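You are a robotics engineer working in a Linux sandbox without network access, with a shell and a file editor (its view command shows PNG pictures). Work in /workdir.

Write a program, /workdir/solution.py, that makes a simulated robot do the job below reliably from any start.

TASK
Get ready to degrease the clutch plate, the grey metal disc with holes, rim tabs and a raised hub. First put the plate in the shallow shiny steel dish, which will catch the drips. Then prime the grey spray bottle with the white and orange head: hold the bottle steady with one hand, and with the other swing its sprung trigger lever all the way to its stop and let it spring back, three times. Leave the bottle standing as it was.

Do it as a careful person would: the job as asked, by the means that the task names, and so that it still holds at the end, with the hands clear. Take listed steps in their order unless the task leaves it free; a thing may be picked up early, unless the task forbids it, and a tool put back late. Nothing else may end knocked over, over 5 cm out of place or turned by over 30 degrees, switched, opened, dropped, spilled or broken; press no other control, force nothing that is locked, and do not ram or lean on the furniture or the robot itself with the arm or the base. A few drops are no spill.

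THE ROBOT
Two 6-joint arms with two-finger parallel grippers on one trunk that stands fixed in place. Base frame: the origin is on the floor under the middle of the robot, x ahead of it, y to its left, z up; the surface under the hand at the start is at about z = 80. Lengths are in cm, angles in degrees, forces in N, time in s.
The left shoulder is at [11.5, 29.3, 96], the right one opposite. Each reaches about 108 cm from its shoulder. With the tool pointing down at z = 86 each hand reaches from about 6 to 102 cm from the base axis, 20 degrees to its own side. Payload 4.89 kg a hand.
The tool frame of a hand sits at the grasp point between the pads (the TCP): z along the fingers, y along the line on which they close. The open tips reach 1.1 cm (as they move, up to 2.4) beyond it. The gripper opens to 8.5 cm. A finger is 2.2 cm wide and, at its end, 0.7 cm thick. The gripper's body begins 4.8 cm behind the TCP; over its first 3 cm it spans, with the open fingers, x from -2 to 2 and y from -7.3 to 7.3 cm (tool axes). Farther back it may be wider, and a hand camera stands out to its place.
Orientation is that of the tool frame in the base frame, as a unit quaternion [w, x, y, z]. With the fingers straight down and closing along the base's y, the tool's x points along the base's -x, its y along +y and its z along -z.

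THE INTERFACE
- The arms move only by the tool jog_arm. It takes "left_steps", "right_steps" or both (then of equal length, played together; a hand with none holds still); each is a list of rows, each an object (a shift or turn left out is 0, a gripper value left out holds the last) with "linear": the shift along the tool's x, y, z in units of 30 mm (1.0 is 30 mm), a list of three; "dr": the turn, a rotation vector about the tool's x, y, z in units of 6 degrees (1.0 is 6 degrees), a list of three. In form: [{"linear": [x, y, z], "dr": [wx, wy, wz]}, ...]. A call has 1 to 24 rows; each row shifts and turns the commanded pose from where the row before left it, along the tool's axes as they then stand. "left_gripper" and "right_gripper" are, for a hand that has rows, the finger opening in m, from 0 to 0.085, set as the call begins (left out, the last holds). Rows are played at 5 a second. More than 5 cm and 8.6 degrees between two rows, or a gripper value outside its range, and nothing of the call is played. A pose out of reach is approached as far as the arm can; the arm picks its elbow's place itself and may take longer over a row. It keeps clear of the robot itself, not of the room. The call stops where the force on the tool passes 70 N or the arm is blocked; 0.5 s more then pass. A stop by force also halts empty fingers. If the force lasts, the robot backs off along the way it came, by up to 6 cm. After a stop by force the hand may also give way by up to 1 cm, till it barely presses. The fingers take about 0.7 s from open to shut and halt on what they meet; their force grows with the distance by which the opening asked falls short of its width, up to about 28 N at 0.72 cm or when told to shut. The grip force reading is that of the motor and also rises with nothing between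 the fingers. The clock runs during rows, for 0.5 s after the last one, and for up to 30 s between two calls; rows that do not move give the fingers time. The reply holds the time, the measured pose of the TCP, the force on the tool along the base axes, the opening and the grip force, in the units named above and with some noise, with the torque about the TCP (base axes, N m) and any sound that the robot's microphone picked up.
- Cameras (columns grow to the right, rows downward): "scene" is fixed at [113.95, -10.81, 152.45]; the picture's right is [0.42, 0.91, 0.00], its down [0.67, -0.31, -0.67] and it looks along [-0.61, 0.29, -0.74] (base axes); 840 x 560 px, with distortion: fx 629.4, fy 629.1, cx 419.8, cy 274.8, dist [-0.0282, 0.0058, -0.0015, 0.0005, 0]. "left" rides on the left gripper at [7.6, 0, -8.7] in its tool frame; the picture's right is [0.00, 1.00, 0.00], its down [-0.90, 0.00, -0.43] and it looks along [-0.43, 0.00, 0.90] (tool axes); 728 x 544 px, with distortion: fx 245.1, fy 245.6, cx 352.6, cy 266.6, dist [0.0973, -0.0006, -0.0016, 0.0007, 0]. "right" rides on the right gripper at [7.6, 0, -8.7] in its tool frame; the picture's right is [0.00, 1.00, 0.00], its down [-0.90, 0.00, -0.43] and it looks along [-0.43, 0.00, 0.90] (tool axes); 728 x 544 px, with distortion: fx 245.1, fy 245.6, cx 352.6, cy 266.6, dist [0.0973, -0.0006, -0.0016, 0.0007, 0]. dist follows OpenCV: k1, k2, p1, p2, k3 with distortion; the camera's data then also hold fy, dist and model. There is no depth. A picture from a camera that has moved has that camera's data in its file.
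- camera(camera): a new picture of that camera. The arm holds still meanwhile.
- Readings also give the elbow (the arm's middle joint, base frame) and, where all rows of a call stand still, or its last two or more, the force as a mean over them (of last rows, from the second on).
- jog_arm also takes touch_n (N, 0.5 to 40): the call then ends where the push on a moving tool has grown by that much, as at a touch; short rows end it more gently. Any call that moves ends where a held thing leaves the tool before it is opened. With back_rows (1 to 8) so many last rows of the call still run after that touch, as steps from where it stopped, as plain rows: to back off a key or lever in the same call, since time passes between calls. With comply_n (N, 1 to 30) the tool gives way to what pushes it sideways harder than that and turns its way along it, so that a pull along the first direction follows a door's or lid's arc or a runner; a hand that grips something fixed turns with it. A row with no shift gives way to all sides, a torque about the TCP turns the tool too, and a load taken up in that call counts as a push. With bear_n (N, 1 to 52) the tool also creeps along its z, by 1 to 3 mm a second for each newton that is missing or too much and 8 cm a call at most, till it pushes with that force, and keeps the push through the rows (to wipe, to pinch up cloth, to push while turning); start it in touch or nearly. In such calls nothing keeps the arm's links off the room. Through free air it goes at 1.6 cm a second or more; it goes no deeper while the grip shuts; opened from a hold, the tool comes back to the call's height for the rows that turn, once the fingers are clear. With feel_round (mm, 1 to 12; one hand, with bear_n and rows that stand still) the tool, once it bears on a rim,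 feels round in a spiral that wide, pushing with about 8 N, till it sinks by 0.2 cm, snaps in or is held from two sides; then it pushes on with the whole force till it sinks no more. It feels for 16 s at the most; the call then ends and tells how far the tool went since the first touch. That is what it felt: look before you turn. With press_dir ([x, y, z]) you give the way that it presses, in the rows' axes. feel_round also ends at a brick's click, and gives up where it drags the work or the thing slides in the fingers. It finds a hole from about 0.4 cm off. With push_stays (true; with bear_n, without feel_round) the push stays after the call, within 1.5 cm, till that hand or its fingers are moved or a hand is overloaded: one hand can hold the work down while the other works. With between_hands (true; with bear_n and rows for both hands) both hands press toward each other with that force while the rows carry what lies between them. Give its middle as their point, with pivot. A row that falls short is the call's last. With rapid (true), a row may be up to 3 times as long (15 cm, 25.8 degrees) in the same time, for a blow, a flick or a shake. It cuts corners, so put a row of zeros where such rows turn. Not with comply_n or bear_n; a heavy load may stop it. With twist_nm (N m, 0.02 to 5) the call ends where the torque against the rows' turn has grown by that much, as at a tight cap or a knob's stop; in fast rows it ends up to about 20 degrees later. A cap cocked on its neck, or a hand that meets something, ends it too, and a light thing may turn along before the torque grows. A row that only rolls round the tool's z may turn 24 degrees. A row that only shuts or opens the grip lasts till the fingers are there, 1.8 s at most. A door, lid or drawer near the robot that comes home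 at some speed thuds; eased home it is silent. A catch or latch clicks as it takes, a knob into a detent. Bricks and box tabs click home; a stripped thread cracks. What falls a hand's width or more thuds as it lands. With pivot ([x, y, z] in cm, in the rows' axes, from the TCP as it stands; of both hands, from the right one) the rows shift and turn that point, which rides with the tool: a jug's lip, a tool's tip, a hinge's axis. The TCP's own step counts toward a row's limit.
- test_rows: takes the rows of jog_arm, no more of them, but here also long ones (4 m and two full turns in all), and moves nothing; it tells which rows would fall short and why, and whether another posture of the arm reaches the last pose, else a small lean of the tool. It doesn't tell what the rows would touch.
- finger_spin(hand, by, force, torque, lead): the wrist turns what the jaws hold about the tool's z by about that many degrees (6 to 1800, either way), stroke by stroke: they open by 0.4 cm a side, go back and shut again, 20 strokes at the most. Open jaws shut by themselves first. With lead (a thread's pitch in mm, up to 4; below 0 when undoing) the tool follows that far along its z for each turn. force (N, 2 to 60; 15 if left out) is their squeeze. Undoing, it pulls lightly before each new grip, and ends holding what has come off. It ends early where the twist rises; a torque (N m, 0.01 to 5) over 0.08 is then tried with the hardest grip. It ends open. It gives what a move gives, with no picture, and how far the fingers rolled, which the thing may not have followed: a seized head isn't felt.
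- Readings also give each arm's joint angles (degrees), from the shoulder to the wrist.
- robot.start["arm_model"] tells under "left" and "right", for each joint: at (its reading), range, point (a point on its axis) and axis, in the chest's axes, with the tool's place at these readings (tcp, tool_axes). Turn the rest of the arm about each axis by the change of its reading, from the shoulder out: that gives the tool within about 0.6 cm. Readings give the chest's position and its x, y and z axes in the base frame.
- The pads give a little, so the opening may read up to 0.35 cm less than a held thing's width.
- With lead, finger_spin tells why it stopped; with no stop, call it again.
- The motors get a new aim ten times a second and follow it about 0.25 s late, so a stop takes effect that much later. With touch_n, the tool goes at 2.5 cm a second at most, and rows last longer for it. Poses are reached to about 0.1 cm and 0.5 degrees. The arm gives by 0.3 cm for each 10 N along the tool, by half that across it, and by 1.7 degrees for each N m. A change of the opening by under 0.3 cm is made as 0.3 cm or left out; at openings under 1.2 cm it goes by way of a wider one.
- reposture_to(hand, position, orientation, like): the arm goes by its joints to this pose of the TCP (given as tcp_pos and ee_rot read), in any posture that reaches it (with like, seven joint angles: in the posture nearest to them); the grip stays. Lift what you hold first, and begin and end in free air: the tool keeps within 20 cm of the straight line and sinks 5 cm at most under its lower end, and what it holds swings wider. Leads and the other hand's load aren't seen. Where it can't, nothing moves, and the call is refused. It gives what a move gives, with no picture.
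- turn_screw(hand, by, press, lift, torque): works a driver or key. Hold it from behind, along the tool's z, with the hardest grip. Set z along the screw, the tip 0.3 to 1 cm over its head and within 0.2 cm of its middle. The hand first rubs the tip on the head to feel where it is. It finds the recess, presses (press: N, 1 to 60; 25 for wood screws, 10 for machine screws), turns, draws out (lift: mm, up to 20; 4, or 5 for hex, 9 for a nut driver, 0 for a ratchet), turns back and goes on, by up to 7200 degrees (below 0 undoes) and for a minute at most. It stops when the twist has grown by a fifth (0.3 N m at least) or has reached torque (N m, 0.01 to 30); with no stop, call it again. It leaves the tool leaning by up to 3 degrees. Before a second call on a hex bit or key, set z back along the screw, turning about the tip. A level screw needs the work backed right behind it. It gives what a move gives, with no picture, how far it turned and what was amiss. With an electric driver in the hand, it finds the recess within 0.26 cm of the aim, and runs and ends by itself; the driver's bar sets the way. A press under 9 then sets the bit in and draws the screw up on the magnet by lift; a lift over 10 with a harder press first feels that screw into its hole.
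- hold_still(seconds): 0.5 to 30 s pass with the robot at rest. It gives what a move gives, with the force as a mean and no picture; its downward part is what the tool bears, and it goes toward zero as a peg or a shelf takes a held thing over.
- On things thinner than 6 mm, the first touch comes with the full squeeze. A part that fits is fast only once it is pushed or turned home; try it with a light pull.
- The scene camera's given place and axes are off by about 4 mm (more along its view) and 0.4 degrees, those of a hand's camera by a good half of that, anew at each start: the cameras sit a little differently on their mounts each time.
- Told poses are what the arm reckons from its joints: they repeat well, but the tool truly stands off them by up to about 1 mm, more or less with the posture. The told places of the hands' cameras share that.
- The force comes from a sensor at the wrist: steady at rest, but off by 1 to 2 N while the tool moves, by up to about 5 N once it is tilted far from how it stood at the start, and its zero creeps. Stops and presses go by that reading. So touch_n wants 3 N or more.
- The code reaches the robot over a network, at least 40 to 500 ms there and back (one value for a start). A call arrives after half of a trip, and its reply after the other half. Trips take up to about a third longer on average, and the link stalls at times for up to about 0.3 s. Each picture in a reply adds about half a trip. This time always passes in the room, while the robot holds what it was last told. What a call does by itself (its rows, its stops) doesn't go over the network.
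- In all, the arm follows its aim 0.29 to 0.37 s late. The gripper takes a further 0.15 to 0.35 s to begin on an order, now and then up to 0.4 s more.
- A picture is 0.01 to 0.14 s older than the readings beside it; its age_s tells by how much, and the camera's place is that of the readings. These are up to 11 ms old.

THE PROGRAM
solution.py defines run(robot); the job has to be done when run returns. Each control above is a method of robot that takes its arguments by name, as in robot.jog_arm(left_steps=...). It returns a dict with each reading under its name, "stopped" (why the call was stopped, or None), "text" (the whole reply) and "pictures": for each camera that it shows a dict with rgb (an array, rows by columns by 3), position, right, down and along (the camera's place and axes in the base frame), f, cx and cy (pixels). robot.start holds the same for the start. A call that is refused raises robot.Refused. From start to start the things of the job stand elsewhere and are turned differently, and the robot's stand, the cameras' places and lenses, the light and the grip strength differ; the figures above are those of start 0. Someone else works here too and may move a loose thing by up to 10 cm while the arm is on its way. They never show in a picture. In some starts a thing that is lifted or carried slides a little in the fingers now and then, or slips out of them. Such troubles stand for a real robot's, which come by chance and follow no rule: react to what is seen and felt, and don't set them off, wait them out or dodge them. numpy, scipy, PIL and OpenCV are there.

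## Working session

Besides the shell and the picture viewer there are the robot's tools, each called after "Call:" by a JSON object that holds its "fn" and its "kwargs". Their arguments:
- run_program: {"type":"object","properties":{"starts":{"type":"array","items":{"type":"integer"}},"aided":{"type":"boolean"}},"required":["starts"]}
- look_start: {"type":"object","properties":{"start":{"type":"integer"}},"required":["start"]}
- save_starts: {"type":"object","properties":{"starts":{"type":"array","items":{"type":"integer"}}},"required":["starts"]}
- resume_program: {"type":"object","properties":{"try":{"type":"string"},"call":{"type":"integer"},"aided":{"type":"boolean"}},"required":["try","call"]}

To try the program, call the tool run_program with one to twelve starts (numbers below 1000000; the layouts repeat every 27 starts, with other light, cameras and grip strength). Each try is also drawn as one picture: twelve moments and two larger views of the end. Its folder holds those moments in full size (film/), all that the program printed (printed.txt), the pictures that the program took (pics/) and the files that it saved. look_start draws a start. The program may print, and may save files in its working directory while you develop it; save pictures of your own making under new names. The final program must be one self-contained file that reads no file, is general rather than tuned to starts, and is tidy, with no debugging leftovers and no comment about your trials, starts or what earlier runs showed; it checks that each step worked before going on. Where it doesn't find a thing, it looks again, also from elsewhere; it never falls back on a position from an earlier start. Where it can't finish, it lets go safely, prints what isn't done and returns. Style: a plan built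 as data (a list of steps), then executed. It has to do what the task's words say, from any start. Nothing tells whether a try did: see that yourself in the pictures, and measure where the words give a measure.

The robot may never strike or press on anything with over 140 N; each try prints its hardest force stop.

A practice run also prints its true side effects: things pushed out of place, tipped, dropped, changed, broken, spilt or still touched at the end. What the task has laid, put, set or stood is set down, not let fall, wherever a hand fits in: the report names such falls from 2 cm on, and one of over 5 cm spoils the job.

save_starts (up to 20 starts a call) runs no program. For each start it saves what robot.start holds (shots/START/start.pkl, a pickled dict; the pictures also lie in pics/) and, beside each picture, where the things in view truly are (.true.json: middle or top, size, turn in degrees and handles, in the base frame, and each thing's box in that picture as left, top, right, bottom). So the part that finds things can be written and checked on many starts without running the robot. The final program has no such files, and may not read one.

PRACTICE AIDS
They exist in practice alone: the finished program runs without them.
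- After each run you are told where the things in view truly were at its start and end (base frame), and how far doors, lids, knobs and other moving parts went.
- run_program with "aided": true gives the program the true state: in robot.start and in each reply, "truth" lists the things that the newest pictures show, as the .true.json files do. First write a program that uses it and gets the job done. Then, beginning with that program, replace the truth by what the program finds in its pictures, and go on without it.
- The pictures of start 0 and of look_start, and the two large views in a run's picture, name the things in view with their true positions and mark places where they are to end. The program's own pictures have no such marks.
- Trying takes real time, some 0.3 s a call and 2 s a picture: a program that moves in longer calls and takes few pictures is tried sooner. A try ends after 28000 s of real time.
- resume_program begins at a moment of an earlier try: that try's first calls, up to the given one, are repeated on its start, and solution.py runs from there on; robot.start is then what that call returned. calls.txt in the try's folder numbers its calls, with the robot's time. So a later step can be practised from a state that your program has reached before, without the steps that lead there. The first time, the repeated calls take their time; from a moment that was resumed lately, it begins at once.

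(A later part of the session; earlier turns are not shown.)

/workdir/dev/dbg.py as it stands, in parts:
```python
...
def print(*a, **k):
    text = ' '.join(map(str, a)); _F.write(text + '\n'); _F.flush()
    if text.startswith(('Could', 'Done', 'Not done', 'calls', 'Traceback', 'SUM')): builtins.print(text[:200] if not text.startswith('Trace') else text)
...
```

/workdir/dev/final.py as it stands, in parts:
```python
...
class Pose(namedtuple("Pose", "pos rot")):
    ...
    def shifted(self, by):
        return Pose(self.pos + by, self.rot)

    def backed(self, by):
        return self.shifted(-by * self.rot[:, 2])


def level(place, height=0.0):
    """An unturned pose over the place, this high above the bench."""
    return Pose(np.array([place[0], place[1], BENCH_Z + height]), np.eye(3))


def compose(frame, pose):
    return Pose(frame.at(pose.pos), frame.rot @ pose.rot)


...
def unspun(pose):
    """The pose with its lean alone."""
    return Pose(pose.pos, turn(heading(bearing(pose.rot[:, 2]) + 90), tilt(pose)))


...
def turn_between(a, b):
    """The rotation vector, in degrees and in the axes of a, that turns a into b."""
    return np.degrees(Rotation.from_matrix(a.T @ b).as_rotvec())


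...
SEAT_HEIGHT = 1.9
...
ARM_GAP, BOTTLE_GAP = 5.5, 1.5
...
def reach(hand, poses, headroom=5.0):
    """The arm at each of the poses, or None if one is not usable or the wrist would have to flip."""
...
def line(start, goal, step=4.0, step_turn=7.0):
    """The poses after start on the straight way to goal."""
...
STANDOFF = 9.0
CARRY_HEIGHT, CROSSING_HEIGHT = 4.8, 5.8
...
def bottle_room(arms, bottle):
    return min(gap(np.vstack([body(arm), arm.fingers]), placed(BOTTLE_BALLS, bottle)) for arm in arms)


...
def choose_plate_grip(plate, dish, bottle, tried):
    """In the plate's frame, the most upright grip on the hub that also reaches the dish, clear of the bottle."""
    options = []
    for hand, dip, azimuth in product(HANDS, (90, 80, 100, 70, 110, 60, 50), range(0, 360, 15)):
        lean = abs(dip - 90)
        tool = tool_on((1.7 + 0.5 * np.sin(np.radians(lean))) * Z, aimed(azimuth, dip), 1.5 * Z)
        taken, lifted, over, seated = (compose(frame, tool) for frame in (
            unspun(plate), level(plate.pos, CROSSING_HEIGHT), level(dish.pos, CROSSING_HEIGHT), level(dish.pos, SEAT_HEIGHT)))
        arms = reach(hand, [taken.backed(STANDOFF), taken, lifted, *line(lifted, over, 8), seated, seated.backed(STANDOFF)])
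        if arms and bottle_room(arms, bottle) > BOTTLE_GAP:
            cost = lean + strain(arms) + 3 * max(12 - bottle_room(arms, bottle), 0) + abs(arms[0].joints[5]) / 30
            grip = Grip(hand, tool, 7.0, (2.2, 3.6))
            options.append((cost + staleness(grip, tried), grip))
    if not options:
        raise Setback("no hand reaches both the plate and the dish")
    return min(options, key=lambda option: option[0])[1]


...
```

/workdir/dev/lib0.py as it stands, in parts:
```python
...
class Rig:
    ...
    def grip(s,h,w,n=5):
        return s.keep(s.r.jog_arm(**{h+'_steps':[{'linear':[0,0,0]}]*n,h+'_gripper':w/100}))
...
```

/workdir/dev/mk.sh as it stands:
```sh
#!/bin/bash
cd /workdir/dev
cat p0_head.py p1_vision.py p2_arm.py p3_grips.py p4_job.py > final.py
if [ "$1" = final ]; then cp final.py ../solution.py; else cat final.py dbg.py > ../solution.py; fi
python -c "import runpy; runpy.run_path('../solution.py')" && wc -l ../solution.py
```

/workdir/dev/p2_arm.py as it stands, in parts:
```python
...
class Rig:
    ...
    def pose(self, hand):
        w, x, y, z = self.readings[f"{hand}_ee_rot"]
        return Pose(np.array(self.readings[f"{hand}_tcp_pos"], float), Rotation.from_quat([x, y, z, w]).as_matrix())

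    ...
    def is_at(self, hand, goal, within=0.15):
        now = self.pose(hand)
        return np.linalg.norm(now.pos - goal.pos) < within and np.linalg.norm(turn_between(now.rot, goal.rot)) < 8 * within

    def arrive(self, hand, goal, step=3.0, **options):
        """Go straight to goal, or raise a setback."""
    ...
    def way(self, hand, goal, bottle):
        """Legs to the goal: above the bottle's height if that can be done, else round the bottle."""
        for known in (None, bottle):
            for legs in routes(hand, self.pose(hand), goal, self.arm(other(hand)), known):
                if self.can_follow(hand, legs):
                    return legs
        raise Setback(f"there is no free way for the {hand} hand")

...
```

```bash
cd /workdir/dev; cat p4_job.py
```

```text
# ---------------------------------------------------------------- what the job knows

GUARD = 8.0
TOUCH, BEARING_DOWN, AT_STOP = 2.5, 4.0, 14.0
STROKES = 3
MAX_SETBACKS = 10


class Job:
    """Where the things are, what the hands are at, and how far the work has come."""

    def __init__(self, robot):
        self.rig = Rig(robot)
        self.plate = self.dish = self.bottle = None
        self.carry = self.pickup = None
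        self.hold = self.press = self.unloaded = None
        self.reached_in = {}
        self.tried = []
        self.seated = False
        self.strokes = 0


def surest(views, search):
    """The pose that search finds in the view that places it best, or None."""
    findings = [(view, *search(view)) for view in views]
    findings = [(view.doubt(pose.pos) / score, pose) for view, score, pose in findings if score > SURE]
    return min(findings, key=lambda found: found[0], default=(0.0, None))[1]


def rest_height(plate, dish):
    return SEAT_HEIGHT if flat_distance(plate.pos, dish.pos) < 4 else 0.0


def find_things(views):
    """The poses of plate, dish and bottle, each None if no view shows it."""
    dish = surest(views, lambda view: DISH.find(view, [level(WORK_CENTRE)], WORK_EXTENT))
    plate = surest(views, lambda view: PLATE.find(view, [level(WORK_CENTRE, 1.0)], WORK_EXTENT))
    if not dish:
        place, extent = (plate.pos, 13) if plate else (WORK_CENTRE, WORK_EXTENT)
        dish = surest(views, lambda view: RIM.find(view, [level(place)], extent))
    if dish and plate:
        plane = level(plate.pos, rest_height(plate, dish))
        plate = surest(views, lambda view: PLATE.find(view, [plane], 3)) or plate
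    elif dish:
        plate = surest(views, lambda view: fit_plate(view, leaning_planes(dish.pos), 13))
    quality, bottle = find_bottle(views, [STANDING, *LYING])
    return plate, dish, bottle if quality > SURE else None


def sight_plate(job, hand, least=FAIR, enough=CLEAR):
    """Look at the plate from close by and correct its pose; gives the view."""
    view, near = job.rig.look(hand), job.plate
    found = PLATE.fit(view, near, range(6))
    for planes in ([unspun(near).backed(by) for by in (-0.7, 0, 0.7)],
                   [level(near.pos), level(near.pos, SEAT_HEIGHT), *leaning_planes(near.pos)]):
        found = best_of([found, fit_plate(view, planes, 3.5)])
        if found[0] > enough:
            break
    if found[0] < least:
        raise Setback("the plate is not where it was")
    job.plate = found[1]
    return view


def sight_bottle(job, cameras=CAMERAS, may_be_hidden=False):
    """Look at the bottle again and correct its pose."""
    views = [job.rig.look(camera) for camera in cameras]
    found = polish_bottle(views, job.bottle)
    if found and found[0] > SURE and flat_distance(found[1].pos, job.bottle.pos) < 2.0:
        job.bottle = found[1]
        return
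    quality, bottle = find_bottle(views, [STANDING, *LYING])
    if quality > SURE:
        job.bottle = bottle
        raise Setback("the bottle is not where it was")
    if not may_be_hidden:
        raise Setback("no camera shows the bottle")


def reach_in(job, grip, frame, distance):
    """Bring the hand slowly to this distance short of its grip on a thing."""
    job.reached_in[grip.hand] = (grip.opening, STANDOFF - distance)
    job.rig.arrive(grip.hand, compose(frame, grip.tool).backed(distance), step=0.6, touch_n=GUARD)


def holds(job, grip):
    return grip.widths[0] < job.rig.width(grip.hand) < grip.widths[1]


def close_on(job, grip, thing):
    job.rig.set_fingers(grip.hand, 0.0)
    if not holds(job, grip):
        raise Setback(f"the fingers have missed the {thing}")


# ---------------------------------------------------------------- steps: hands and eyes

def let_go(job):
    """Put back what is carried, open the hands and draw them back the way they came."""
    rig = job.rig
    if job.carry and holds(job, job.carry):
        with suppress(Setback):
            move_plate(job, job.plate.pos, CROSSING_HEIGHT)
            move_plate(job, job.pickup, CROSSING_HEIGHT)
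        touch_down(job)
    job.carry = None
    while job.reached_in:
        hand, (opening, depth) = job.reached_in.popitem()
        if rig.width(hand) < opening - 0.5:
            rig.set_fingers(hand, opening)
        rig.slide(hand, rig.pose(hand).backed(depth), step=0.8, touch_n=2 * GUARD)


def park(job, number=0):
    """Take both hands up to a lookout, the one first that has a free way; tells whether both got there."""
    rig = job.rig
    waiting = [hand for hand in HANDS if not rig.is_at(hand, lookout(hand, number), 3.0)]
    for hand in waiting + waiting[:1]:
        if hand in waiting:
            with suppress(Setback):
                rig.travel(hand, rig.way(hand, lookout(hand, number), job.bottle))
                waiting.remove(hand)
    return not waiting


def free_hands(job):
    let_go(job)
    if not park(job):
        raise Setback("a hand has no free way up")


def survey(job):
    """Find the three things, from other lookouts too if need be."""
    found = (None, None, None)
    for number in range(len(LOOKOUTS)):
        park(job, number)
        found = [new or old for new, old in zip(find_things([job.rig.look(camera) for camera in CAMERAS]), found)]
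        if all(found):
            job.plate, job.dish, job.bottle = found
            job.seated = job.seated and rest_height(job.plate, job.dish) > 0
            park(job)
            return
    missing = [name for name, pose in zip(("plate", "dish", "bottle"), found) if not pose]
    raise Setback(f"no camera shows the {' or the '.join(missing)}")


# ---------------------------------------------------------------- steps: the plate

def true_up_camera(job, hand, view):
    """A plate that lies flat has a known height, which tells how far the camera sits off along its view."""
    along = view.camera.rot[:, 2]
    offset = (job.plate.pos[2] - BENCH_Z - rest_height(job.plate, job.dish)) / along[2]
    if tilt(job.plate) < 3.5 and abs(offset) < 1.6:
        job.rig.camera_offset[hand] += offset
        job.plate = job.plate.shifted(-offset * along)


def grip_plate(job):
    rig = job.rig
    grip = choose_plate_grip(job.plate, job.dish, job.bottle, job.tried)
    job.tried.append(grip)
    rig.set_fingers(grip.hand, grip.opening)
    rig.travel(grip.hand, rig.way(grip.hand, compose(unspun(job.plate), grip.tool).backed(STANDOFF), job.bottle))
    true_up_camera(job, grip.hand, sight_plate(job, grip.hand))
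    for distance, least in ((4.0, FAIR), (0.0, SURE)):
        aim = unspun(job.plate) if tilt(job.plate) > 3.5 else Pose(job.plate.pos, np.eye(3))
        reach_in(job, grip, aim, distance)
        sight_plate(job, grip.hand, least, least)
        if np.linalg.norm(job.plate.pos - aim.pos) > 0.7:
            raise Setback("the plate is not where it was")
    close_on(job, grip, "hub")
    job.carry, job.pickup = grip, job.plate.pos
    note_hold(job)


def note_hold(job):
    """See how the plate sits in the fingers; gives the view."""
    hand = job.carry.hand
    view = sight_plate(job, hand, HALF_HIDDEN, HALF_HIDDEN)
    job.carry = job.carry._replace(tool=relative(unspun(job.plate), job.rig.pose(hand)))
    return view


def move_plate(job, place, height):
    """Bring the held plate, level, to this height over the place."""
    rig, hand = job.rig, job.carry.hand
    held = relative(rig.pose(hand), job.plate)
    goal = compose(level(place, height), job.carry.tool)
    arms = reach(hand, line(rig.pose(hand), goal))
    if not arms or bottle_room(arms, job.bottle) < 0.5:
        raise Setback("the plate cannot be carried there with this grip")
    try:
        rig.arrive(hand, goal, step=0.6, touch_n=GUARD)
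    finally:
        job.plate = compose(rig.pose(hand), held)
    if not holds(job, job.carry):
        raise Setback("the plate has slipped out")


def sight_dish(job):
    """Check the plate's hold, and find the dish's rim where the three cameras agree on it."""
    views = [note_hold(job), job.rig.look("scene"), job.rig.look(other(job.carry.hand))]
    places = [job.dish] + [RIM.find(view, [job.dish], 12)[1] for view in views]
    fits = max(([RIM.find(view, [place], 1.2) for view in views] for place in places),
               key=lambda fits: sum(score for score, _ in fits))
    if sum(score for score, _ in fits) < CLEAR:
        raise Setback("the dish is not where it was")
    weights = [(max(score, 0) / view.doubt(dish.pos)) ** 2 for view, (score, dish) in zip(views, fits)]
    job.dish = level(np.average([dish.pos for _, dish in fits], axis=0, weights=weights))


def carry_plate(job):
    """Lift the plate and bring it, a stretch at a time, up to the dish's side."""
    move_plate(job, job.pickup, CARRY_HEIGHT if flat_distance(job.pickup, job.dish.pos) > 15 else CROSSING_HEIGHT)
    with suppress(Setback):
        sight_bottle(job, ("scene", other(job.carry.hand)))
    for _ in range(5):
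        sight_dish(job)
        distance = flat_distance(job.plate.pos, job.dish.pos)
        if distance < 17:
            return
        stretch = min(distance - 15.5, 12.0) / distance
        move_plate(job, job.plate.pos + (job.dish.pos - job.plate.pos) * stretch, CARRY_HEIGHT)


def centre_plate(job):
    """Cross the rim and bring the plate over the dish's middle."""
    move_plate(job, job.plate.pos, CROSSING_HEIGHT)
    for _ in range(6):
        stretch = 0.5 if flat_distance(job.plate.pos, job.dish.pos) > 10 else 1.0
        move_plate(job, job.plate.pos + (job.dish.pos - job.plate.pos) * stretch, CROSSING_HEIGHT)
        sight_dish(job)
        if flat_distance(job.plate.pos, job.dish.pos) < 0.35 and tilt(job.plate) < 4:
            return
    if flat_distance(job.plate.pos, job.dish.pos) > 0.8:
        raise Setback("the plate does not come over the middle of the dish")


def touch_down(job):
    """Lower the held plate till it touches; gives the height of its foot above the bench."""
    rig, hand = job.rig, job.carry.hand
    held = relative(rig.pose(hand), job.plate)
    rig.nudge(hand, (BENCH_Z - 0.6 - job.plate.pos[2]) * Z, step=0.27, touch_n=4.0)
    job.plate = compose(rig.pose(hand), held)
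    return job.plate.pos[2] - BENCH_Z


def ease_down(job):
    """Lower the plate, giving way to the dish's sloping wall; tells whether it came down to its seat."""
    rig, hand = job.rig, job.carry.hand
    unloaded = rig.force(hand)
    for _ in range(5):
        excess = touch_down(job) - SEAT_HEIGHT
        if excess < 0.25:
            break
        aside = 0.2 * heading(bearing(rig.force(hand) - unloaded))
        rig.nudge(hand, aside)
        job.plate = job.plate.shifted(aside)
    return abs(excess) < 0.7 and holds(job, job.carry)


def seat_plate(job):
    """Let go of the plate only once the dish bears it, and see that it lies flat."""
    for _ in range(3):
        centre_plate(job)
        if ease_down(job):
            break
    else:
        raise Setback("the plate does not come down in the dish")
    hand, job.carry = job.carry.hand, None
    let_go(job)
    score, dish = RIM.find(sight_plate(job, hand), [job.dish], 4)
    if score < HALF_HIDDEN or flat_distance(job.plate.pos, dish.pos) > 1.2 or tilt(job.plate) > 10:
        raise Setback("the plate does not lie flat in the dish")
    job.seated = True


# ---------------------------------------------------------------- steps: the bottle

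def approach_bottle(job, grip):
    """Bring the hand to its standoff, with a look at the bottle before and after it comes down."""
    rig = job.rig
    job.tried.append(grip)
    rig.set_fingers(grip.hand, grip.opening)
    legs = rig.way(grip.hand, compose(job.bottle, grip.tool).backed(STANDOFF), job.bottle)
    for part in (legs[:-1], legs[-1:]):
        rig.travel(grip.hand, part)
        sight_bottle(job)


def put_fingers_round(job, grip):
    """Reach in by stages, looking after each, since a touch would already tip the bottle."""
    for distance in (STANDOFF, 6.0, 3.0, 0.0):
        reach_in(job, grip, job.bottle, distance)
        sight_bottle(job, may_be_hidden=distance < STANDOFF)
    if np.linalg.norm(compose(job.bottle, grip.tool).pos - job.rig.pose(grip.hand).pos) > 1.0:
        raise Setback("the bottle is not between the fingers")


def stand_bottle(job):
    """Tip a bottle that lies on its side up onto its foot."""
    rig = job.rig
    grip, draw = choose_righting_grip(job.bottle, job.tried)
    approach_bottle(job, grip)
    put_fingers_round(job, grip)
    close_on(job, grip, "bottle")
    arc, tool = righting_arc(job.bottle, draw), relative(job.bottle, rig.pose(grip.hand))
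    stopped = rig.follow(grip.hand, [compose(frame, tool) for frame in arc[1:]], touch_n=3 * GUARD)
    if stopped or not holds(job, grip):
        raise Setback("the bottle did not follow the hand")
    job.bottle = arc[-1]
    free_hands(job)
    survey(job)
    if not bottle_stands(job):
        raise Setback("the bottle has fallen back")


def hold_bottle(job):
    """Take the bottle by its neck and bear down a little, so that its foot cannot slide."""
    rig = job.rig
    job.hold, job.press = choose_priming_grips(job.bottle, job.tried)
    hand = job.hold.hand
    approach_bottle(job, job.press)
    approach_bottle(job, job.hold)
    put_fingers_round(job, job.hold)
    unloaded = rig.force(hand)[2]
    close_on(job, job.hold, "bottle")
    for _ in range(7):
        if rig.force(hand)[2] - unloaded > BEARING_DOWN:
            return
        rig.nudge(hand, -0.1 * Z)
    raise Setback("the bottle's foot does not bear on the bench")


def press_depth(job):
    """How far the pressing hand has gone past the place where the pictures put the trigger."""
    return (job.press.tool.pos - job.bottle.local(job.rig.pose(job.press.hand).pos))[0]


def hands_apart(job):
    """The distance between the hands along the nozzle, which leaves out how far the bottle gives."""
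    return (job.rig.pose(job.press.hand).pos - job.rig.pose(job.hold.hand).pos) @ job.bottle.rot[:, 0]


def press_to(job, depth, step):
    stopped = job.rig.slide(job.press.hand, compose(job.bottle, job.press.tool.shifted(-depth * X)), step)
    if stopped:
        raise Setback(f"the pressing hand was {stopped}")


def press_till(job, force, first, last):
    """Advance in small steps from the first depth on till the push has this force; tells whether it came."""
    for depth in np.arange(first, last, 0.2):
        press_to(job, depth, 0.4)
        if (job.rig.force(job.press.hand) - job.unloaded) @ job.bottle.rot[:, 0] > force:
            return True
    return False


def touch_trigger(job, first, last):
    job.unloaded = job.rig.force(job.press.hand)
    return press_till(job, TOUCH, first, last)


def feel_trigger(job):
    rig, hand = job.rig, job.press.hand
    reach_in(job, job.press, job.bottle, 5.0)
    sight_bottle(job, ("scene", hand))
    job.reached_in[hand] = (0.0, STANDOFF)
    rig.arrive(hand, compose(job.bottle, job.press.tool.shifted(1.4 * X)), step=0.6, touch_n=GUARD)
    if not touch_trigger(job, -0.8, 1.3):
        raise Setback("the fingertips do not find the trigger")


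def work_trigger(job):
    """From a light touch, swing the lever to its stop, let it go, and feel that it is back."""
    if not holds(job, job.hold):
        raise Setback("the bottle is no longer held")
    rest, apart = press_depth(job), hands_apart(job)
    at_stop = press_till(job, AT_STOP, rest + TRIGGER_TRAVEL, rest + TRIGGER_TRAVEL + 1.5)
    travel = apart - hands_apart(job)
    press_to(job, rest - 1.2, 3.0)
    if not at_stop or travel > TRIGGER_TRAVEL + 0.9:
        raise Setback("the fingertips have slid off the trigger")
    if travel < TRIGGER_TRAVEL - 0.3:
        raise Setback("the trigger was blocked short of its stop")
    job.strokes += 1
    if not touch_trigger(job, rest - 0.4, rest + 0.7):
        raise Setback("the trigger has not sprung back")


def check_end(job):
    survey(job)
    if not (is_seated(job) and bottle_stands(job)):
        raise Setback("the plate is not in the dish or the bottle does not stand")


# ---------------------------------------------------------------- the plan

Step = namedtuple("Step", "aim action is_done", defaults=(lambda job: False,))


def is_seated(job):
    return job.seated


def bottle_stands(job):
    return job.bottle is not None and tilt(job.bottle) < 10


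def has_strokes(count):
    return lambda job: job.strokes >= count


PLAN = [
    Step("raise the hands", free_hands),
    Step("find the plate, the dish and the bottle", survey),
    Step("grip the plate by its hub", grip_plate, is_seated),
    Step("carry the plate to the dish", carry_plate, is_seated),
    Step("set the plate down in the dish", seat_plate, is_seated),
    Step("take the hand away from the dish", free_hands),
    Step("stand the bottle up", stand_bottle, bottle_stands),
    Step("hold the bottle steady", hold_bottle, has_strokes(STROKES)),
    Step("feel for the trigger", feel_trigger, has_strokes(STROKES)),
    *(Step(f"work the trigger, stroke {n}", work_trigger, has_strokes(n)) for n in range(1, STROKES + 1)),
    Step("let go of the bottle", free_hands),
    Step("check that the plate lies in the dish and the bottle stands", check_end),
]


def run(robot):
    """Work through the plan; after a setback start over, leaving out what is done."""
    job = Job(robot)
    for _ in range(MAX_SETBACKS + 1):
        for number, step in enumerate(PLAN):
            try:
                if not step.is_done(job):
                    step.action(job)
            except Setback as setback:
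                print(f"Could not {step.aim}: {setback}.")
                break
        else:
            print("Done: the plate lies in the dish, and the bottle is primed and stands.")
            return
    with suppress(Setback):
        free_hands(job)
    print("Not done: " + "; ".join(step.aim for step in PLAN[number:] if not step.is_done(job)) + ".")
```

```bash
cd /workdir/dev; cat dbg.py; ls /workdir /workdir/runs
```

```text
# ======== development logging (not part of the final program)
import pickle, sys, time, traceback
np.set_printoptions(precision=2, suppress=True, linewidth=200)
import builtins
_F = open('log.txt', 'w')
def print(*a, **k):
    text = ' '.join(map(str, a)); _F.write(text + '\n'); _F.flush()
    if text.startswith(('Could', 'Done', 'Not done', 'calls', 'Traceback', 'SUM')): builtins.print(text[:200] if not text.startswith('Trace') else text)
def _init(self, msg):
    Exception.__init__(self, msg); print('   setback:', msg[:200])
Setback.__init__ = _init
_T = {}
_N = [0]
_SHORT = {'clutch plate': 'P', 'bolt dish': 'D', 'degreaser spray': 'B', 'degreaser spray trigger': 'T'}
_JOB = [None]
def _truth(reply, tag):
    for t in reply.get('truth', []):
        k = _SHORT.get(t['name'])
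        if not k: continue
        v = t.get('now') if k == 'T' else (tuple(t['centre']), t.get('yaw') if k == 'B' else 0, t.get('tilt'))
        old = _T.get(k); _T[k + 'full'] = t
        if k == 'T':
            if old is None or abs(v - old) > 0.5: print('      T %.1f' % v, tag); _T[k] = v
        elif old is None or np.linalg.norm(np.subtract(v[0], old[0])) > 0.25 or abs(v[1] - old[1]) > 1.5 or abs(v[2] - old[2]) > 1.5:
            print('     ', k, v, tag); _T[k] = v
_call = Rig.call
def _logged(self, control, **a):
    r = _call(self, control, **a); _N[0] += 1
    who = sys._getframe(1); names = []
    while who and len(names) < 6: names.append(who.f_code.co_name); who = who.f_back
    tag = '#%d t%.0f %s L%s R%s' % (_N[0], self.readings['time_s'], '<'.join(n for n in names[:4] if not n.startswith(('_', '<'))), self.pose('left').pos.round(1), self.pose('right').pos.round(1))
    if r.get('stopped'): print('   STOP', r['stopped'][:110], tag)
    low = r.get('text', '').lower()
    for word in ('heard:',):
        if word in low: print('   SOUND', low[low.index(word):].split('\n')[0], tag); break
    _truth(r, tag)
    if VERBOSE and control == 'jog_arm': print('   JOG', tag, r['text'][:300].replace('\n', ' '), self.readings['left_joint angles'], self.readings['right_joint angles'])
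    if control == 'camera' and 'truth' in r:
        _LOG.append((_N[0], a['camera'], names[1:4], {k: _T.get(k + 'full') for k in 'PDB'}))
    return r
Rig.call = _logged
_LOG = []
VERBOSE = False
def _berr(b):
    t = _T.get('Bfull')
    if not t or tilt(b) > 10: return ''
    true = Pose(np.array(t['centre'][:2] + [80]) - 0.95 * heading(t['yaw'] + 180), turn(Z, t['yaw'] + 180))
    return 'err %s %.0f' % (true.local(b.pos)[:2], bearing(true.rot.T @ b.rot[:, 0]))
def _err(k, p):
    t = _T.get(k + 'full')
    return 'err %s' % (p.pos[:2] - t['centre'][:2]) if t else ''
def _wrap(name, after):
    f = globals()[name]
    def g(*a, **k):
        r = f(*a, **k); after(r, *a); return r
    g.__name__ = name; globals()[name] = g
_wrap('polish_bottle', lambda r, v, g: sys._getframe(2).f_code.co_name == 'sight_bottle' and print('   bottle', r and ('q%.2f' % r[0], len(v), str(r[1].pos), round(bearing(r[1].rot[:, 0])), _berr(r[1]))))
_wrap('sight_plate', lambda r, j, h, *w: print('   plate s%.2f' % PLATE.score(r, j.plate), j.plate.pos, 'tilt %.1f' % tilt(j.plate), _err('P', j.plate), 'w', j.rig.width(h)))
_wrap('find_things', lambda r, v: print('   found', [p and p.pos for p in r], r[0] and _err('P', r[0]), r[1] and _err('D', r[1]), r[2] and _berr(r[2])))
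_wrap('touch_down', lambda r, j: print('   touch_down %.2f' % r))
_wrap('close_on', lambda r, j, g, t: print('   closed', t, j.rig.width(g.hand), j.rig.readings[g.hand + '_grasp_force']))
_wrap('sight_dish', lambda r, j: print('   dish', j.dish.pos, _err('D', j.dish)))
_force = Rig.force
def _f(self, hand):
    F = _force(self, hand); j = _JOB[0]
    if j.press and hand == j.press.hand and hasattr(j, 'unloaded') and j.unloaded is not None:
        print('   push depth %.2f F %s' % (press_depth(j), j.bottle.rot.T @ (F - j.unloaded)), 'hold', j.bottle.local(self.pose(j.hold.hand).pos), 'T', _T.get('Tfull', {}).get('now'))
    else: print('   force', hand, F)
    return F
Rig.force = _f
def _desc(g):
    z = g.tool.rot[:, 2]; return '%s az%+4.0f dip%3.0f' % (g.hand, bearing(z), np.degrees(np.arcsin(min(1, -z[2]))))
_wrap('choose_plate_grip', lambda r, *a: print('   grip', _desc(r)))
_wrap('choose_priming_grips', lambda r, *a: print('   grips', _desc(r[0]), _desc(r[1])))
_wrap('choose_righting_grip', lambda r, *a: print('   righting', _desc(r[0]), r[1]))
_wrap('true_up_camera', lambda r, j, h, v: print('   cam offset', j.rig.camera_offset, _err('P', j.plate)))
_wrap('hands_apart', lambda r, j: _AP.append(r))
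_AP = []
_wrap('press_till', lambda r, j, f, *a: f > 10 and _TM.append(_T.get('Tfull', {}).get('now')))
_TM = []
def _step(s):
    def act(job):
        _JOB[0] = job; print('==', s.aim, '#%d t%.0f' % (_N[0], job.rig.readings['time_s'])); s.action(job)
    return s._replace(action=act)
PLAN = [_step(s) for s in PLAN]
_run = run
def run(robot):
    _truth(robot.start, 'start')
    try: _run(robot)
    except Exception: print(traceback.format_exc())
    print('SUM travel', [round(float(a - b), 2) for a, b in zip(_AP[::2], _AP[1::2])], 'angles', _TM, [_desc(g) for g in _JOB[0].tried])
    print('calls', _N[0], 'cpu %.0f' % time.process_time())
    if _LOG: pickle.dump(_LOG, open('log.pkl', 'wb'))
_jinit = Job.__init__
def _ji(self, robot):
    _jinit(self, robot); self.seated = robot.start['time_s'] > 50
Job.__init__ = _ji
/workdir:
dev
kin0.py
pics
runs
shots
solution.py
start0
tab.py

/workdir/runs:
004_start0
005_start0
006_start0
007_start0
008_start0
009_start1
009_start2
009_start3
009_start4
009_start5
009_start6
010_start5
011_start5
012_start1
012_start19
012_start4
012_start5
013_start19
014_start19
015_start19
016_start19
017_start19
018_start19
019_start10
019_start11
019_start12
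019_start7
019_start8
019_start9
020_start13
020_start14
020_start15
020_start16
020_start17
020_start18
020_start20
021_start17
022_start13
022_start17
022_start21
022_start22
022_start23
022_start24
022_start25
022_start26
```

```bash
cd /workdir/dev; python - <<'E'
import re
s=open('p2_arm.py').read()
s=s.replace("        for known in (None, bottle):\n","        for known in [None, bottle] if bottle else [None]:\n")
s=s.replace("""        now = self.pose(hand)
        return np.linalg.norm(now.pos - goal.pos) < within and np.linalg.norm(turn_between(now.rot, goal.rot)) < 8 * within
""","""        now = self.pose(hand)
        return (np.linalg.norm(now.pos - goal.pos) < within
                and np.linalg.norm(turn_between(now.rot, goal.rot)) < 8 * within)
""")
open('p2_arm.py','w').write(s)
s=open('p4_job.py').read()
s=s.replace("MAX_SETBACKS = 10","MAX_SETBACKS = 15")
open('p4_job.py','w').write(s)
E
./mk.sh; awk 'length>120{print FILENAME": "FNR": "length": "$0}' p0_head.py p1_vision.py p2_arm.py p3_grips.py p4_job.py; python -m pyflakes final.py 2>&1 | head; python - <<'E'
import ast,re
src=open('/workdir/dev/final.py').read()
t=ast.parse(src)
names=set()
for n in ast.walk(t):
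    if isinstance(n,(ast.FunctionDef,ast.ClassDef)): names.add(n.name)
for n in t.body:
    if isinstance(n,ast.Assign):
        for x in ast.walk(n.targets[0]):
            if isinstance(x,ast.Name): names.add(x.id)
    if isinstance(n,(ast.Import,ast.ImportFrom)):
        for a in n.names: names.add((a.asname or a.name))
for n in sorted(names):
    if len(re.findall(r'\b'+n+r'\b',src))<2: print('unused',n)
E
```

```text
1292 ../solution.py
p3_grips.py: 33: 126:             unspun(plate), level(plate.pos, CROSSING_HEIGHT), level(dish.pos, CROSSING_HEIGHT), level(dish.pos, SEAT_HEIGHT)))
p3_grips.py: 34: 124:         arms = reach(hand, [taken.backed(STANDOFF), taken, lifted, *line(lifted, over, 8), seated, seated.backed(STANDOFF)])
p3_grips.py: 45: 122:     """The poses of a lying bottle as it is drawn along, then tipped up over its foot's edge, which stays on the bench."""
p3_grips.py: 94: 127:             arms = reach(grip.hand, [tool.backed(STANDOFF), tool.backed(STANDOFF / 2), tool.shifted(-push * bottle.rot[:, 0])])
python3.13: No module named pyflakes
unused run
```

```bash
cd /workdir/dev; python - <<'E'
s=open('p3_grips.py').read()
old=s[s.index("        taken, lifted, over, seated = "):s.index("        if arms and bottle_room(arms, bottle) > BOTTLE_GAP:")]
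new='''        taken, lifted, over, seated = (compose(frame, tool) for frame in frames)
        arms = reach(hand, [taken.backed(STANDOFF), taken, lifted, *line(lifted, over, 8),
                            seated, seated.backed(STANDOFF)])
'''
s=s.replace(old,new)
s=s.replace('''clear of the bottle."""
    options = []
    for hand, dip, azimuth''','''clear of the bottle."""
    frames = [unspun(plate), level(plate.pos, CROSSING_HEIGHT),
              level(dish.pos, CROSSING_HEIGHT), level(dish.pos, SEAT_HEIGHT)]
    options = []
    for hand, dip, azimuth''')
s=s.replace('"""The poses of a lying bottle as it is drawn along, then tipped up over its foot\'s edge, which stays on the bench."""','"""The poses of a lying bottle as it is drawn along, then tipped up with its foot\'s edge on the bench."""')
s=s.replace('''            arms = reach(grip.hand, [tool.backed(STANDOFF), tool.backed(STANDOFF / 2), tool.shifted(-push * bottle.rot[:, 0])])
''','''            arms = reach(grip.hand, [tool.backed(STANDOFF), tool.backed(STANDOFF / 2),
                                     tool.shifted(-push * bottle.rot[:, 0])])
''')
open('p3_grips.py','w').write(s)
E
./mk.sh; awk 'length>120{print FILENAME": "FNR": "length": "$0}' final.py; sed -n 24,45p p3_grips.py
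```

```text
1295 ../solution.py


def choose_plate_grip(plate, dish, bottle, tried):
    """In the plate's frame, the most upright grip on the hub that also reaches the dish, clear of the bottle."""
    frames = [unspun(plate), level(plate.pos, CROSSING_HEIGHT),
              level(dish.pos, CROSSING_HEIGHT), level(dish.pos, SEAT_HEIGHT)]
    options = []
    for hand, dip, azimuth in product(HANDS, (90, 80, 100, 70, 110, 60, 50), range(0, 360, 15)):
        lean = abs(dip - 90)
        tool = tool_on((1.7 + 0.5 * np.sin(np.radians(lean))) * Z, aimed(azimuth, dip), 1.5 * Z)
        taken, lifted, over, seated = (compose(frame, tool) for frame in frames)
        arms = reach(hand, [taken.backed(STANDOFF), taken, lifted, *line(lifted, over, 8),
                            seated, seated.backed(STANDOFF)])
        if arms and bottle_room(arms, bottle) > BOTTLE_GAP:
            cost = lean + strain(arms) + 3 * max(12 - bottle_room(arms, bottle), 0) + abs(arms[0].joints[5]) / 30
            grip = Grip(hand, tool, 7.0, (2.2, 3.6))
            options.append((cost + staleness(grip, tried), grip))
    if not options:
        raise Setback("no hand reaches both the plate and the dish")
    return min(options, key=lambda option: option[0])[1]
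```

Call:
{"fn": "run_program", "kwargs": {"starts": [0,1,2,3,4,5,6], "aided": true}}

```text
start 0: the program ran to its end; ended at 271 s after 176 calls; force stops 0; side effects: none; picture: runs/023_start0/film.png
truly, at the start (base frame, cm): clutch plate middle [83.9, 15.3, 81.7], turned -91.0 degrees; bolt dish middle [63.1, 22.5, 82.1], turned 91.0 degrees; degreaser spray middle [48.4, 7.1, 91.2], turned -133.0 degrees; degreaser spray trigger middle [50.5, 9.4, 98.0], turned to -0.0 degrees (shut 0.0, open 20.0); charging cable middle [63.4, 53.8, 81.9]; taped parcel middle [72.4, 54.4, 82.5], turned -90.0 degrees; large USB plug middle [47.3, 67.6, 80.3], turned 79.0 degrees; small USB plug middle [68.1, 70.7, 80.3], turned 163.0 degrees
truly, at the end (base frame, cm): clutch plate middle [63.2, 22.6, 83.6], turned -91.0 degrees; bolt dish middle [63.2, 22.6, 82.1], turned 91.0 degrees; degreaser spray middle [48.3, 7.1, 91.2], turned -131.0 degrees; degreaser spray trigger middle [50.3, 9.5, 98.0], turned to -0.0 degrees (shut 0.0, open 20.0)
truly, parts that move: degreaser spray trigger turns from 0 (shut) to 20 (open) degrees: -0 at the start, -0 to 20 on the way, -0 at the end
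Done: the plate lies in the dish, and the bottle is primed and stands.
SUM travel [1.53, 1.45, 1.53] angles [20.0, 20.0, 20.0] ['left az+165 dip 90', 'left az+180 dip 25', 'right az +20 dip 18']
calls 176 cpu 27

start 1: the program ran to its end; ended at 271 s after 180 calls; force stops 0; side effects: none; picture: runs/023_start1/film.png
truly, at the start (base frame, cm): clutch plate middle [97.1, 16.7, 81.7], turned 48.0 degrees; bolt dish middle [69.7, 3.5, 82.1], turned -17.0 degrees; degreaser spray middle [46.7, -19.7, 91.2], turned -89.0 degrees; degreaser spray trigger middle [46.6, -16.6, 98.0], turned to -0.0 degrees (shut 0.0, open 20.0); charging cable middle [68.4, 48.8, 81.9]; taped parcel middle [77.4, 49.4, 82.5], turned -90.0 degrees; large USB plug middle [52.3, 62.6, 80.3], turned 79.0 degrees
truly, at the end (base frame, cm): clutch plate middle [69.6, 3.5, 83.6], turned 48.0 degrees; bolt dish middle [69.7, 3.5, 82.1], turned -17.0 degrees; degreaser spray middle [46.7, -19.7, 91.2], turned -89.0 degrees; degreaser spray trigger middle [46.6, -16.6, 98.0], turned to -0.0 degrees (shut 0.0, open 20.0)
truly, parts that move: degreaser spray trigger turns from 0 (shut) to 20 (open) degrees: -0 at the start, -0 to 20 on the way, -0 at the end
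Done: the plate lies in the dish, and the bottle is primed and stands.
SUM travel [1.52, 1.53, 1.56] angles [20.0, 20.0, 20.0] ['left az  -0 dip 70', 'left az+180 dip 25', 'right az  +0 dip 18']
calls 180 cpu 28

start 2: the program ran to its end; ended at 249 s after 188 calls; force stops 0; side effects: none; picture: runs/023_start2/film.png
truly, at the start (base frame, cm): clutch plate middle [98.6, 10.8, 81.7], turned -75.0 degrees; bolt dish middle [73.4, 34.9, 82.1], turned 179.0 degrees; degreaser spray middle [43.1, -9.4, 91.2], turned -52.0 degrees; degreaser spray trigger middle [41.2, -7.0, 98.0], turned to -0.0 degrees (shut 0.0, open 20.0); charging cable middle [68.4, 58.8, 81.9]; taped parcel middle [77.4, 59.4, 82.5], turned -90.0 degrees; large USB plug middle [52.3, 72.6, 80.3], turned 79.0 degrees
truly, at the end (base frame, cm): clutch plate middle [73.3, 34.9, 83.6], turned -76.0 degrees; bolt dish middle [73.3, 34.9, 82.1], turned 179.0 degrees; degreaser spray middle [43.2, -9.4, 91.2], turned -52.0 degrees; degreaser spray trigger middle [41.3, -7.0, 98.0], turned to -0.0 degrees (shut 0.0, open 20.0)
truly, parts that move: degreaser spray trigger turns from 0 (shut) to 20 (open) degrees: -0 at the start, -0 to 20 on the way, -0 at the end
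Could not hold the bottle steady: the bottle is not where it was.
Done: the plate lies in the dish, and the bottle is primed and stands.
SUM travel [1.53, 1.64, 1.52] angles [20.0, 20.0, 20.0] ['left az -15 dip 70', 'left az+170 dip 35', 'left az+160 dip 35', 'right az  +0 dip 18']
calls 188 cpu 38

start 3: the program ran to its end; ended at 297 s after 213 calls; force stops 0; side effects: none; picture: runs/023_start3/film.png
truly, at the start (base frame, cm): clutch plate middle [78.5, 2.8, 81.7], turned 91.0 degrees; bolt dish middle [82.4, 24.0, 82.1], turned 84.0 degrees; degreaser spray middle [46.7, 13.8, 91.2], turned -31.0 degrees; degreaser spray trigger middle [44.0, 15.4, 98.0], turned to -0.0 degrees (shut 0.0, open 20.0); charging cable middle [63.4, 53.8, 81.9]; taped parcel middle [72.4, 54.4, 82.5], turned -90.0 degrees; large USB plug middle [47.3, 67.6, 80.3], turned 79.0 degrees; small USB plug middle [68.2, 70.7, 80.3], turned 163.0 degrees; toothbrush middle [89.1, -13.1, 80.7], turned 125.0 degrees
truly, at the end (base frame, cm): clutch plate middle [82.4, 24.0, 83.6], turned 90.0 degrees; bolt dish middle [82.4, 24.0, 82.1], turned 84.0 degrees; degreaser spray middle [46.7, 13.8, 91.2], turned -31.0 degrees; degreaser spray trigger middle [44.0, 15.3, 98.0], turned to -0.0 degrees (shut 0.0, open 20.0)
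truly, parts that move: degreaser spray trigger turns from 0 (shut) to 20 (open) degrees: -0 at the start, -0 to 20 on the way, -0 at the end
Could not carry the plate to the dish: the left hand was stopped in row 8 (left hand): the held thing left the tool; the commanded pose is now the measured one.
Could not carry the plate to the dish: the left hand was stopped in row 8 (left hand): the held thing left the tool; the commanded pose is now the measured one.
Done: the plate lies in the dish, and the bottle is primed and stands.
SUM travel [1.75, 1.67, 1.73] angles [20.0, 20.0, 20.0] ['left az+165 dip 90', 'left az+150 dip 90', 'left az+180 dip 90', 'left az+150 dip 35', 'right az  +0 dip 18']
calls 213 cpu 53

start 4: the program ran to its end; ended at 229 s after 166 calls; force stops 0; side effects: none; picture: runs/023_start4/film.png
truly, at the start (base frame, cm): clutch plate middle [74.6, -2.0, 81.7], turned 94.0 degrees; bolt dish middle [65.8, 28.7, 82.1], turned 29.0 degrees; degreaser spray middle [47.2, -2.8, 91.2], turned 132.0 degrees; degreaser spray trigger middle [49.2, -5.1, 98.0], turned to -0.0 degrees (shut 0.0, open 20.0); charging cable middle [63.4, 58.8, 81.9]; taped parcel middle [72.4, 59.4, 82.5], turned -90.0 degrees; toothbrush middle [89.1, -8.1, 80.7], turned 125.0 degrees; fan cowl middle [88.9, -40.0, 82.3], turned -60.0 degrees; small USB plug middle [68.2, 75.7, 80.3], turned 163.0 degrees; long spanner middle [85.8, 72.0, 80.4], turned -3.0 degrees
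truly, at the end (base frame, cm): clutch plate middle [65.8, 28.7, 83.6], turned 95.0 degrees; bolt dish middle [65.8, 28.7, 82.1], turned 29.0 degrees; degreaser spray middle [47.1, -2.8, 91.2], turned 131.0 degrees; degreaser spray trigger middle [49.1, -5.1, 98.0], turned to -0.0 degrees (shut 0.0, open 20.0)
truly, parts that move: degreaser spray trigger turns from 0 (shut) to 20 (open) degrees: -0 at the start, -0 to 20 on the way, -0 at the end
Done: the plate lies in the dish, and the bottle is primed and stands.
SUM travel [1.37, 1.52, 1.47] angles [20.0, 20.0, 20.0] ['left az+150 dip 90', 'right az+180 dip 25', 'left az -20 dip 18']
calls 166 cpu 28

start 5: the program ran to its end; ended at 304 s after 191 calls; force stops 0; side effects: none; picture: runs/023_start5/film.png
truly, at the start (base frame, cm): clutch plate middle [83.6, 23.6, 81.7], turned 47.0 degrees; bolt dish middle [63.3, 9.8, 82.1], turned 106.0 degrees; degreaser spray middle [57.1, -20.9, 91.2], turned 169.0 degrees; degreaser spray trigger middle [60.1, -21.4, 98.0], turned to -0.0 degrees (shut 0.0, open 20.0); charging cable middle [63.4, 53.8, 81.9]; taped parcel middle [72.4, 54.4, 82.5], turned -90.0 degrees; toothbrush middle [89.1, -13.1, 80.7], turned 125.0 degrees; large USB plug middle [47.3, 67.6, 80.3], turned 79.0 degrees
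truly, at the end (base frame, cm): clutch plate middle [63.2, 9.8, 83.6], turned 48.0 degrees; bolt dish middle [63.3, 9.8, 82.1], turned 106.0 degrees; degreaser spray middle [57.2, -21.1, 91.2], turned 169.0 degrees; degreaser spray trigger middle [60.2, -21.7, 98.0], turned to -0.0 degrees (shut 0.0, open 20.0)
truly, parts that move: degreaser spray trigger turns from 0 (shut) to 20 (open) degrees: -0 at the start, -0 to 20 on the way, -0 at the end
Could not grip the plate by its hub: the plate is not where it was.
Done: the plate lies in the dish, and the bottle is primed and stands.
SUM travel [1.72, 1.77, 1.7] angles [20.0, 20.0, 20.0] ['left az+180 dip 90', 'left az+165 dip 90', 'right az+150 dip 25', 'left az -10 dip 18']
calls 191 cpu 46

start 6: the program ran to its end; ended at 382 s after 243 calls; force stops 0; side effects: none; picture: runs/023_start6/film.png
truly, at the start (base frame, cm): clutch plate middle [67.5, -8.3, 81.7], turned -145.0 degrees; bolt dish middle [61.2, 20.6, 82.1], turned -59.0 degrees; degreaser spray middle [46.3, -27.2, 91.2], turned 37.0 degrees; degreaser spray trigger middle [43.9, -29.1, 98.0], turned to -0.0 degrees (shut 0.0, open 20.0); fan cowl middle [83.9, -50.0, 82.3], turned -60.0 degrees; charging cable middle [58.4, 48.8, 81.9]; taped parcel middle [67.4, 49.4, 82.5], turned -90.0 degrees; toothbrush middle [84.1, -18.1, 80.7], turned 125.0 degrees; oil seal box middle [73.8, -67.4, 81.3], turned -28.0 degrees; paper sheet middle [72.6, -67.7, 80.0], its own corners [[72.2, -56.1, 80.0], [64.5, -71.2, 80.0], [73.2, -78.7, 80.0], [80.3, -64.8, 80.0]], 100% lying open
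truly, at the end (base frame, cm): clutch plate middle [61.1, 20.5, 83.6], turned -144.0 degrees; bolt dish middle [61.2, 20.5, 82.1], turned -59.0 degrees; degreaser spray middle [46.3, -27.2, 91.2], turned 38.0 degrees; degreaser spray trigger middle [43.9, -29.0, 98.0], turned to -0.0 degrees (shut 0.0, open 20.0); charging cable middle [58.4, 48.8, 81.9]
truly, parts that move: degreaser spray trigger turns from 0 (shut) to 20 (open) degrees: -0 at the start, -0 to 20 on the way, -0 at the end
Could not carry the plate to the dish: the left hand was stopped in row 8 (left hand): the held thing left the tool; the commanded pose is now the measured one.
Could not carry the plate to the dish: the left hand was stopped in row 8 (left hand): the held thing left the tool; the commanded pose is now the measured one.
Could not carry the plate to the dish: the left hand was stopped in row 8 (left hand): the held thing left the tool; the commanded pose is now the measured one.
Done: the plate lies in the dish, and the bottle is primed and stands.
SUM travel [1.73, 1.66, 1.6] angles [20.0, 20.0, 20.0] ['left az+150 dip 90', 'left az+165 dip 90', 'left az+135 dip 90', 'left az+180 dip 90', 'right az-160 dip 35', 'left az  +0 dip 18']
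calls 243 cpu 66
```

```bash
cd /workdir/runs; cut -c1-210 023_start6/log.txt | head -90
```

```text
      P ((67.5, -8.3, 81.7), 0, 0) start
      D ((61.2, 20.6, 82.1), 0, 0) start
      B ((46.3, -27.2, 91.2), 37.0, 0) start
      T -0.0 start
== raise the hands #0 t0
== find the plate, the dish and the bottle #5 t11
   found [array([67.21, -8.18, 80.  ]), array([61.04, 20.37, 80.  ]), array([ 46.82, -26.56,  80.  ])] err [-0.29  0.12] err [-0.16 -0.23] err [ 0.15 -0.2 ] 1
== grip the plate by its hub #8 t11
   grip left az+150 dip 90
   plate s0.88 [67.88 -8.39 80.01] tilt 1.2 err [ 0.38 -0.09] w 7.04
   cam offset {'scene': 0.0, 'left': np.float64(-0.008644570712967007), 'right': 0.0} err [ 0.38 -0.09]
   plate s0.87 [67.89 -8.37 80.05] tilt 1.0 err [ 0.39 -0.07] w 7.04
   plate s0.68 [67.87 -8.4  80.02] tilt 0.5 err [ 0.37 -0.1 ] w 7.04
   closed hub 3.07 44.9
   plate s0.61 [68.   -8.23 80.  ] tilt 0.5 err [ 0.4  -0.13] w 3.07
== carry the plate to the dish #19 t41
   STOP stopped in row 8 (left hand): the held thing left the tool; the commanded pose is now the measured one #20 t44 follow<slide<arrive<move_plate L[67.8 -8.5 87. ] R[ 48. -36. 122.]
   setback: the left hand was stopped in row 8 (left hand): the held thing left the tool; the commanded pose is now the measured one
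Could not carry the plate to the dish: the left hand was stopped in row 8 (left hand): the held thing left the tool; the commanded pose is now the measured one.
== raise the hands #20 t44
== find the plate, the dish and the bottle #25 t58
   found [array([67.34, -8.16, 80.  ]), array([61.  , 20.42, 80.  ]), array([ 46.79, -26.6 ,  80.  ])] err [-0.26  0.14] err [-0.2  -0.18] err [ 0.2  -0.19] 1
== grip the plate by its hub #28 t58
   grip left az+165 dip 90
   plate s0.89 [68.04 -8.3  80.01] tilt 0.8 err [ 0.44 -0.  ] w 7.01
   cam offset {'scene': 0.0, 'left': np.float64(-0.022376468283988357), 'right': 0.0} err [ 0.45 -0.  ]
   plate s0.89 [68.01 -8.33 80.02] tilt 0.4 err [ 0.41 -0.03] w 7.01
   plate s0.66 [68.02 -8.32 80.02] tilt 0.4 err [ 0.42 -0.02] w 7.01
   closed hub 3.07 44.3
   plate s0.62 [68.   -8.35 80.02] tilt 0.6 err [ 0.4  -0.05] w 3.07
== carry the plate to the dish #39 t87
   STOP stopped in row 8 (left hand): the held thing left the tool; the commanded pose is now the measured one #40 t91 follow<slide<arrive<move_plate L[68.1 -8.4 88. ] R[ 48. -36. 122.]
   setback: the left hand was stopped in row 8 (left hand): the held thing left the tool; the commanded pose is now the measured one
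Could not carry the plate to the dish: the left hand was stopped in row 8 (left hand): the held thing left the tool; the commanded pose is now the measured one.
== raise the hands #40 t91
== find the plate, the dish and the bottle #45 t105
   found [array([67.3 , -8.15, 80.  ]), array([60.99, 20.34, 80.  ]), array([ 46.81, -26.56,  80.  ])] err [-0.3   0.15] err [-0.21 -0.26] err [ 0.16 -0.2 ] 1
== grip the plate by its hub #48 t105
   grip left az+135 dip 90
   plate s0.83 [67.97 -8.42 79.92] tilt 1.3 err [ 0.37 -0.12] w 7.04
   cam offset {'scene': 0.0, 'left': np.float64(0.06802343094248689), 'right': 0.0} err [ 0.35 -0.09]
   plate s0.85 [67.93 -8.4  80.05] tilt 0.9 err [ 0.33 -0.1 ] w 7.04
   plate s0.68 [67.91 -8.4  80.08] tilt 0.6 err [ 0.31 -0.1 ] w 7.04
   closed hub 3.07 45.1
   plate s0.59 [67.99 -8.31 80.06] tilt 0.7 err [ 0.29 -0.11] w 3.07
== carry the plate to the dish #60 t135
   STOP stopped in row 8 (left hand): the held thing left the tool; the commanded pose is now the measured one #61 t138 follow<slide<arrive<move_plate L[67.9 -8.5 88. ] R[ 48. -36. 122.]
      P ((67.8, -8.1, 81.7), 0, 0) #61 t138 follow<slide<arrive<move_plate L[67.9 -8.5 88. ] R[ 48. -36. 122.]
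   setback: the left hand was stopped in row 8 (left hand): the held thing left the tool; the commanded pose is now the measured one
Could not carry the plate to the dish: the left hand was stopped in row 8 (left hand): the held thing left the tool; the commanded pose is now the measured one.
== raise the hands #61 t138
== find the plate, the dish and the bottle #67 t154
   found [array([67.46, -7.94, 80.  ]), array([60.91, 20.33, 80.  ]), array([ 46.79, -26.61,  80.  ])] err [-0.34  0.16] err [-0.29 -0.27] err [ 0.2  -0.18] -0
== grip the plate by its hub #70 t154
   grip left az+180 dip 90
   plate s0.90 [68.12 -8.03 80.05] tilt 1.4 err [0.32 0.07] w 7.07
   cam offset {'scene': 0.0, 'left': np.float64(0.013987382626268752), 'right': 0.0} err [0.35 0.07]
   plate s0.90 [68.12 -8.04 80.04] tilt 0.4 err [0.32 0.06] w 7.07
   plate s0.70 [68.15 -8.01 80.02] tilt 1.2 err [0.35 0.09] w 7.07
   closed hub 3.07 45.0
   plate s0.59 [68.12 -8.01 80.03] tilt 0.8 err [ 0.32 -0.01] w 3.07
== carry the plate to the dish #81 t184
      P ((67.8, -8.0, 86.5), 0, 1) #82 t187 follow<slide<arrive<move_plate L[68.1 -8.  88. ] R[ 48. -36. 122.]
   bottle ('q0.99', 2, '[ 46.64 -26.62  80.  ]', -144, 'err [ 0.33 -0.26] -1')
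   plate s0.52 [68.11 -8.04 84.8 ] tilt 0.2 err [ 0.31 -0.04] w 3.07
   dish [60.78 19.69 80.  ] err [-0.42 -0.91]
      P ((64.8, 3.5, 86.6), 0, 1) #88 t195 follow<slide<arrive<move_plate L[65.1  3.6 88.1] R[ 48. -36. 122.]
   plate s0.53 [65.07  3.65 84.81] tilt 1.3 err [0.37 0.05] w 3.07
   dish [61.16 20.09 80.  ] err [-0.04 -0.51]
== set the plate down in the dish #92 t196
      P ((64.7, 3.6, 87.4), 0, 2) #93 t199 follow<slide<arrive<move_plate L[65.   3.6 88.9] R[ 48. -36. 122.]
      P ((62.7, 11.9, 86.9), 0, 1) #94 t203 follow<slide<arrive<move_plate L[63.1 11.9 89. ] R[ 48. -36. 122.]
   plate s0.42 [63.09 11.89 85.19] tilt 0.6 err [ 0.39 -0.01] w 3.07
   dish [61.52 20.71 80.  ] err [0.32 0.11]
      P ((61.0, 20.6, 87.5), 0, 2) #98 t209 follow<slide<arrive<move_plate L[61.4 20.7 89.5] R[ 48. -36. 122.]
   plate s0.42 [61.6  20.72 85.78] tilt 0.7 err [0.4  0.02] w 3.07
   dish [61.32 20.4  80.  ] err [ 0.12 -0.2 ]
   plate s0.42 [61.37 20.43 85.81] tilt 0.7 err [0.37 0.03] w 3.07
   dish [61.33 20.46 80.  ] err [ 0.13 -0.14]
   force left [ 0.5 -0.2 -2.4]
   STOP stopped in row 16 (left hand): the force on the tool changed by as much as was asked; the commanded pose now l #108 t219 follow<slide<nudge<touch_down L[61.5 20.5 85.9] R[ 48. -36. 122.]
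      P ((61.1, 20.5, 83.9), 0, 2) #108 t219 follow<slide<nudge<touch_down L[61.5 20.5 85.9] R[ 48. -36. 122.]
   touch_down 2.16
   force left [ 1.8  2.9 -0.8]
   STOP stopped in row 3 (left hand): the force on the tool changed by as much as was asked; the commanded pose now li #111 t223 follow<slide<nudge<touch_down L[61.6 20.5 85.7] R[ 48. -36. 122.]
      P ((61.1, 20.5, 83.6), 0, 2) #111 t223 follow<slide<nudge<touch_down L[61.6 20.5 85.7] R[ 48. -36. 122.]
   touch_down 1.93
   plate s0.76 [61.43 20.5  81.96] tilt 0.6 err [ 0.33 -0.  ] w 7.04
== take the hand away from the dish #114 t230
== hold the bottle steady #117 t237
```

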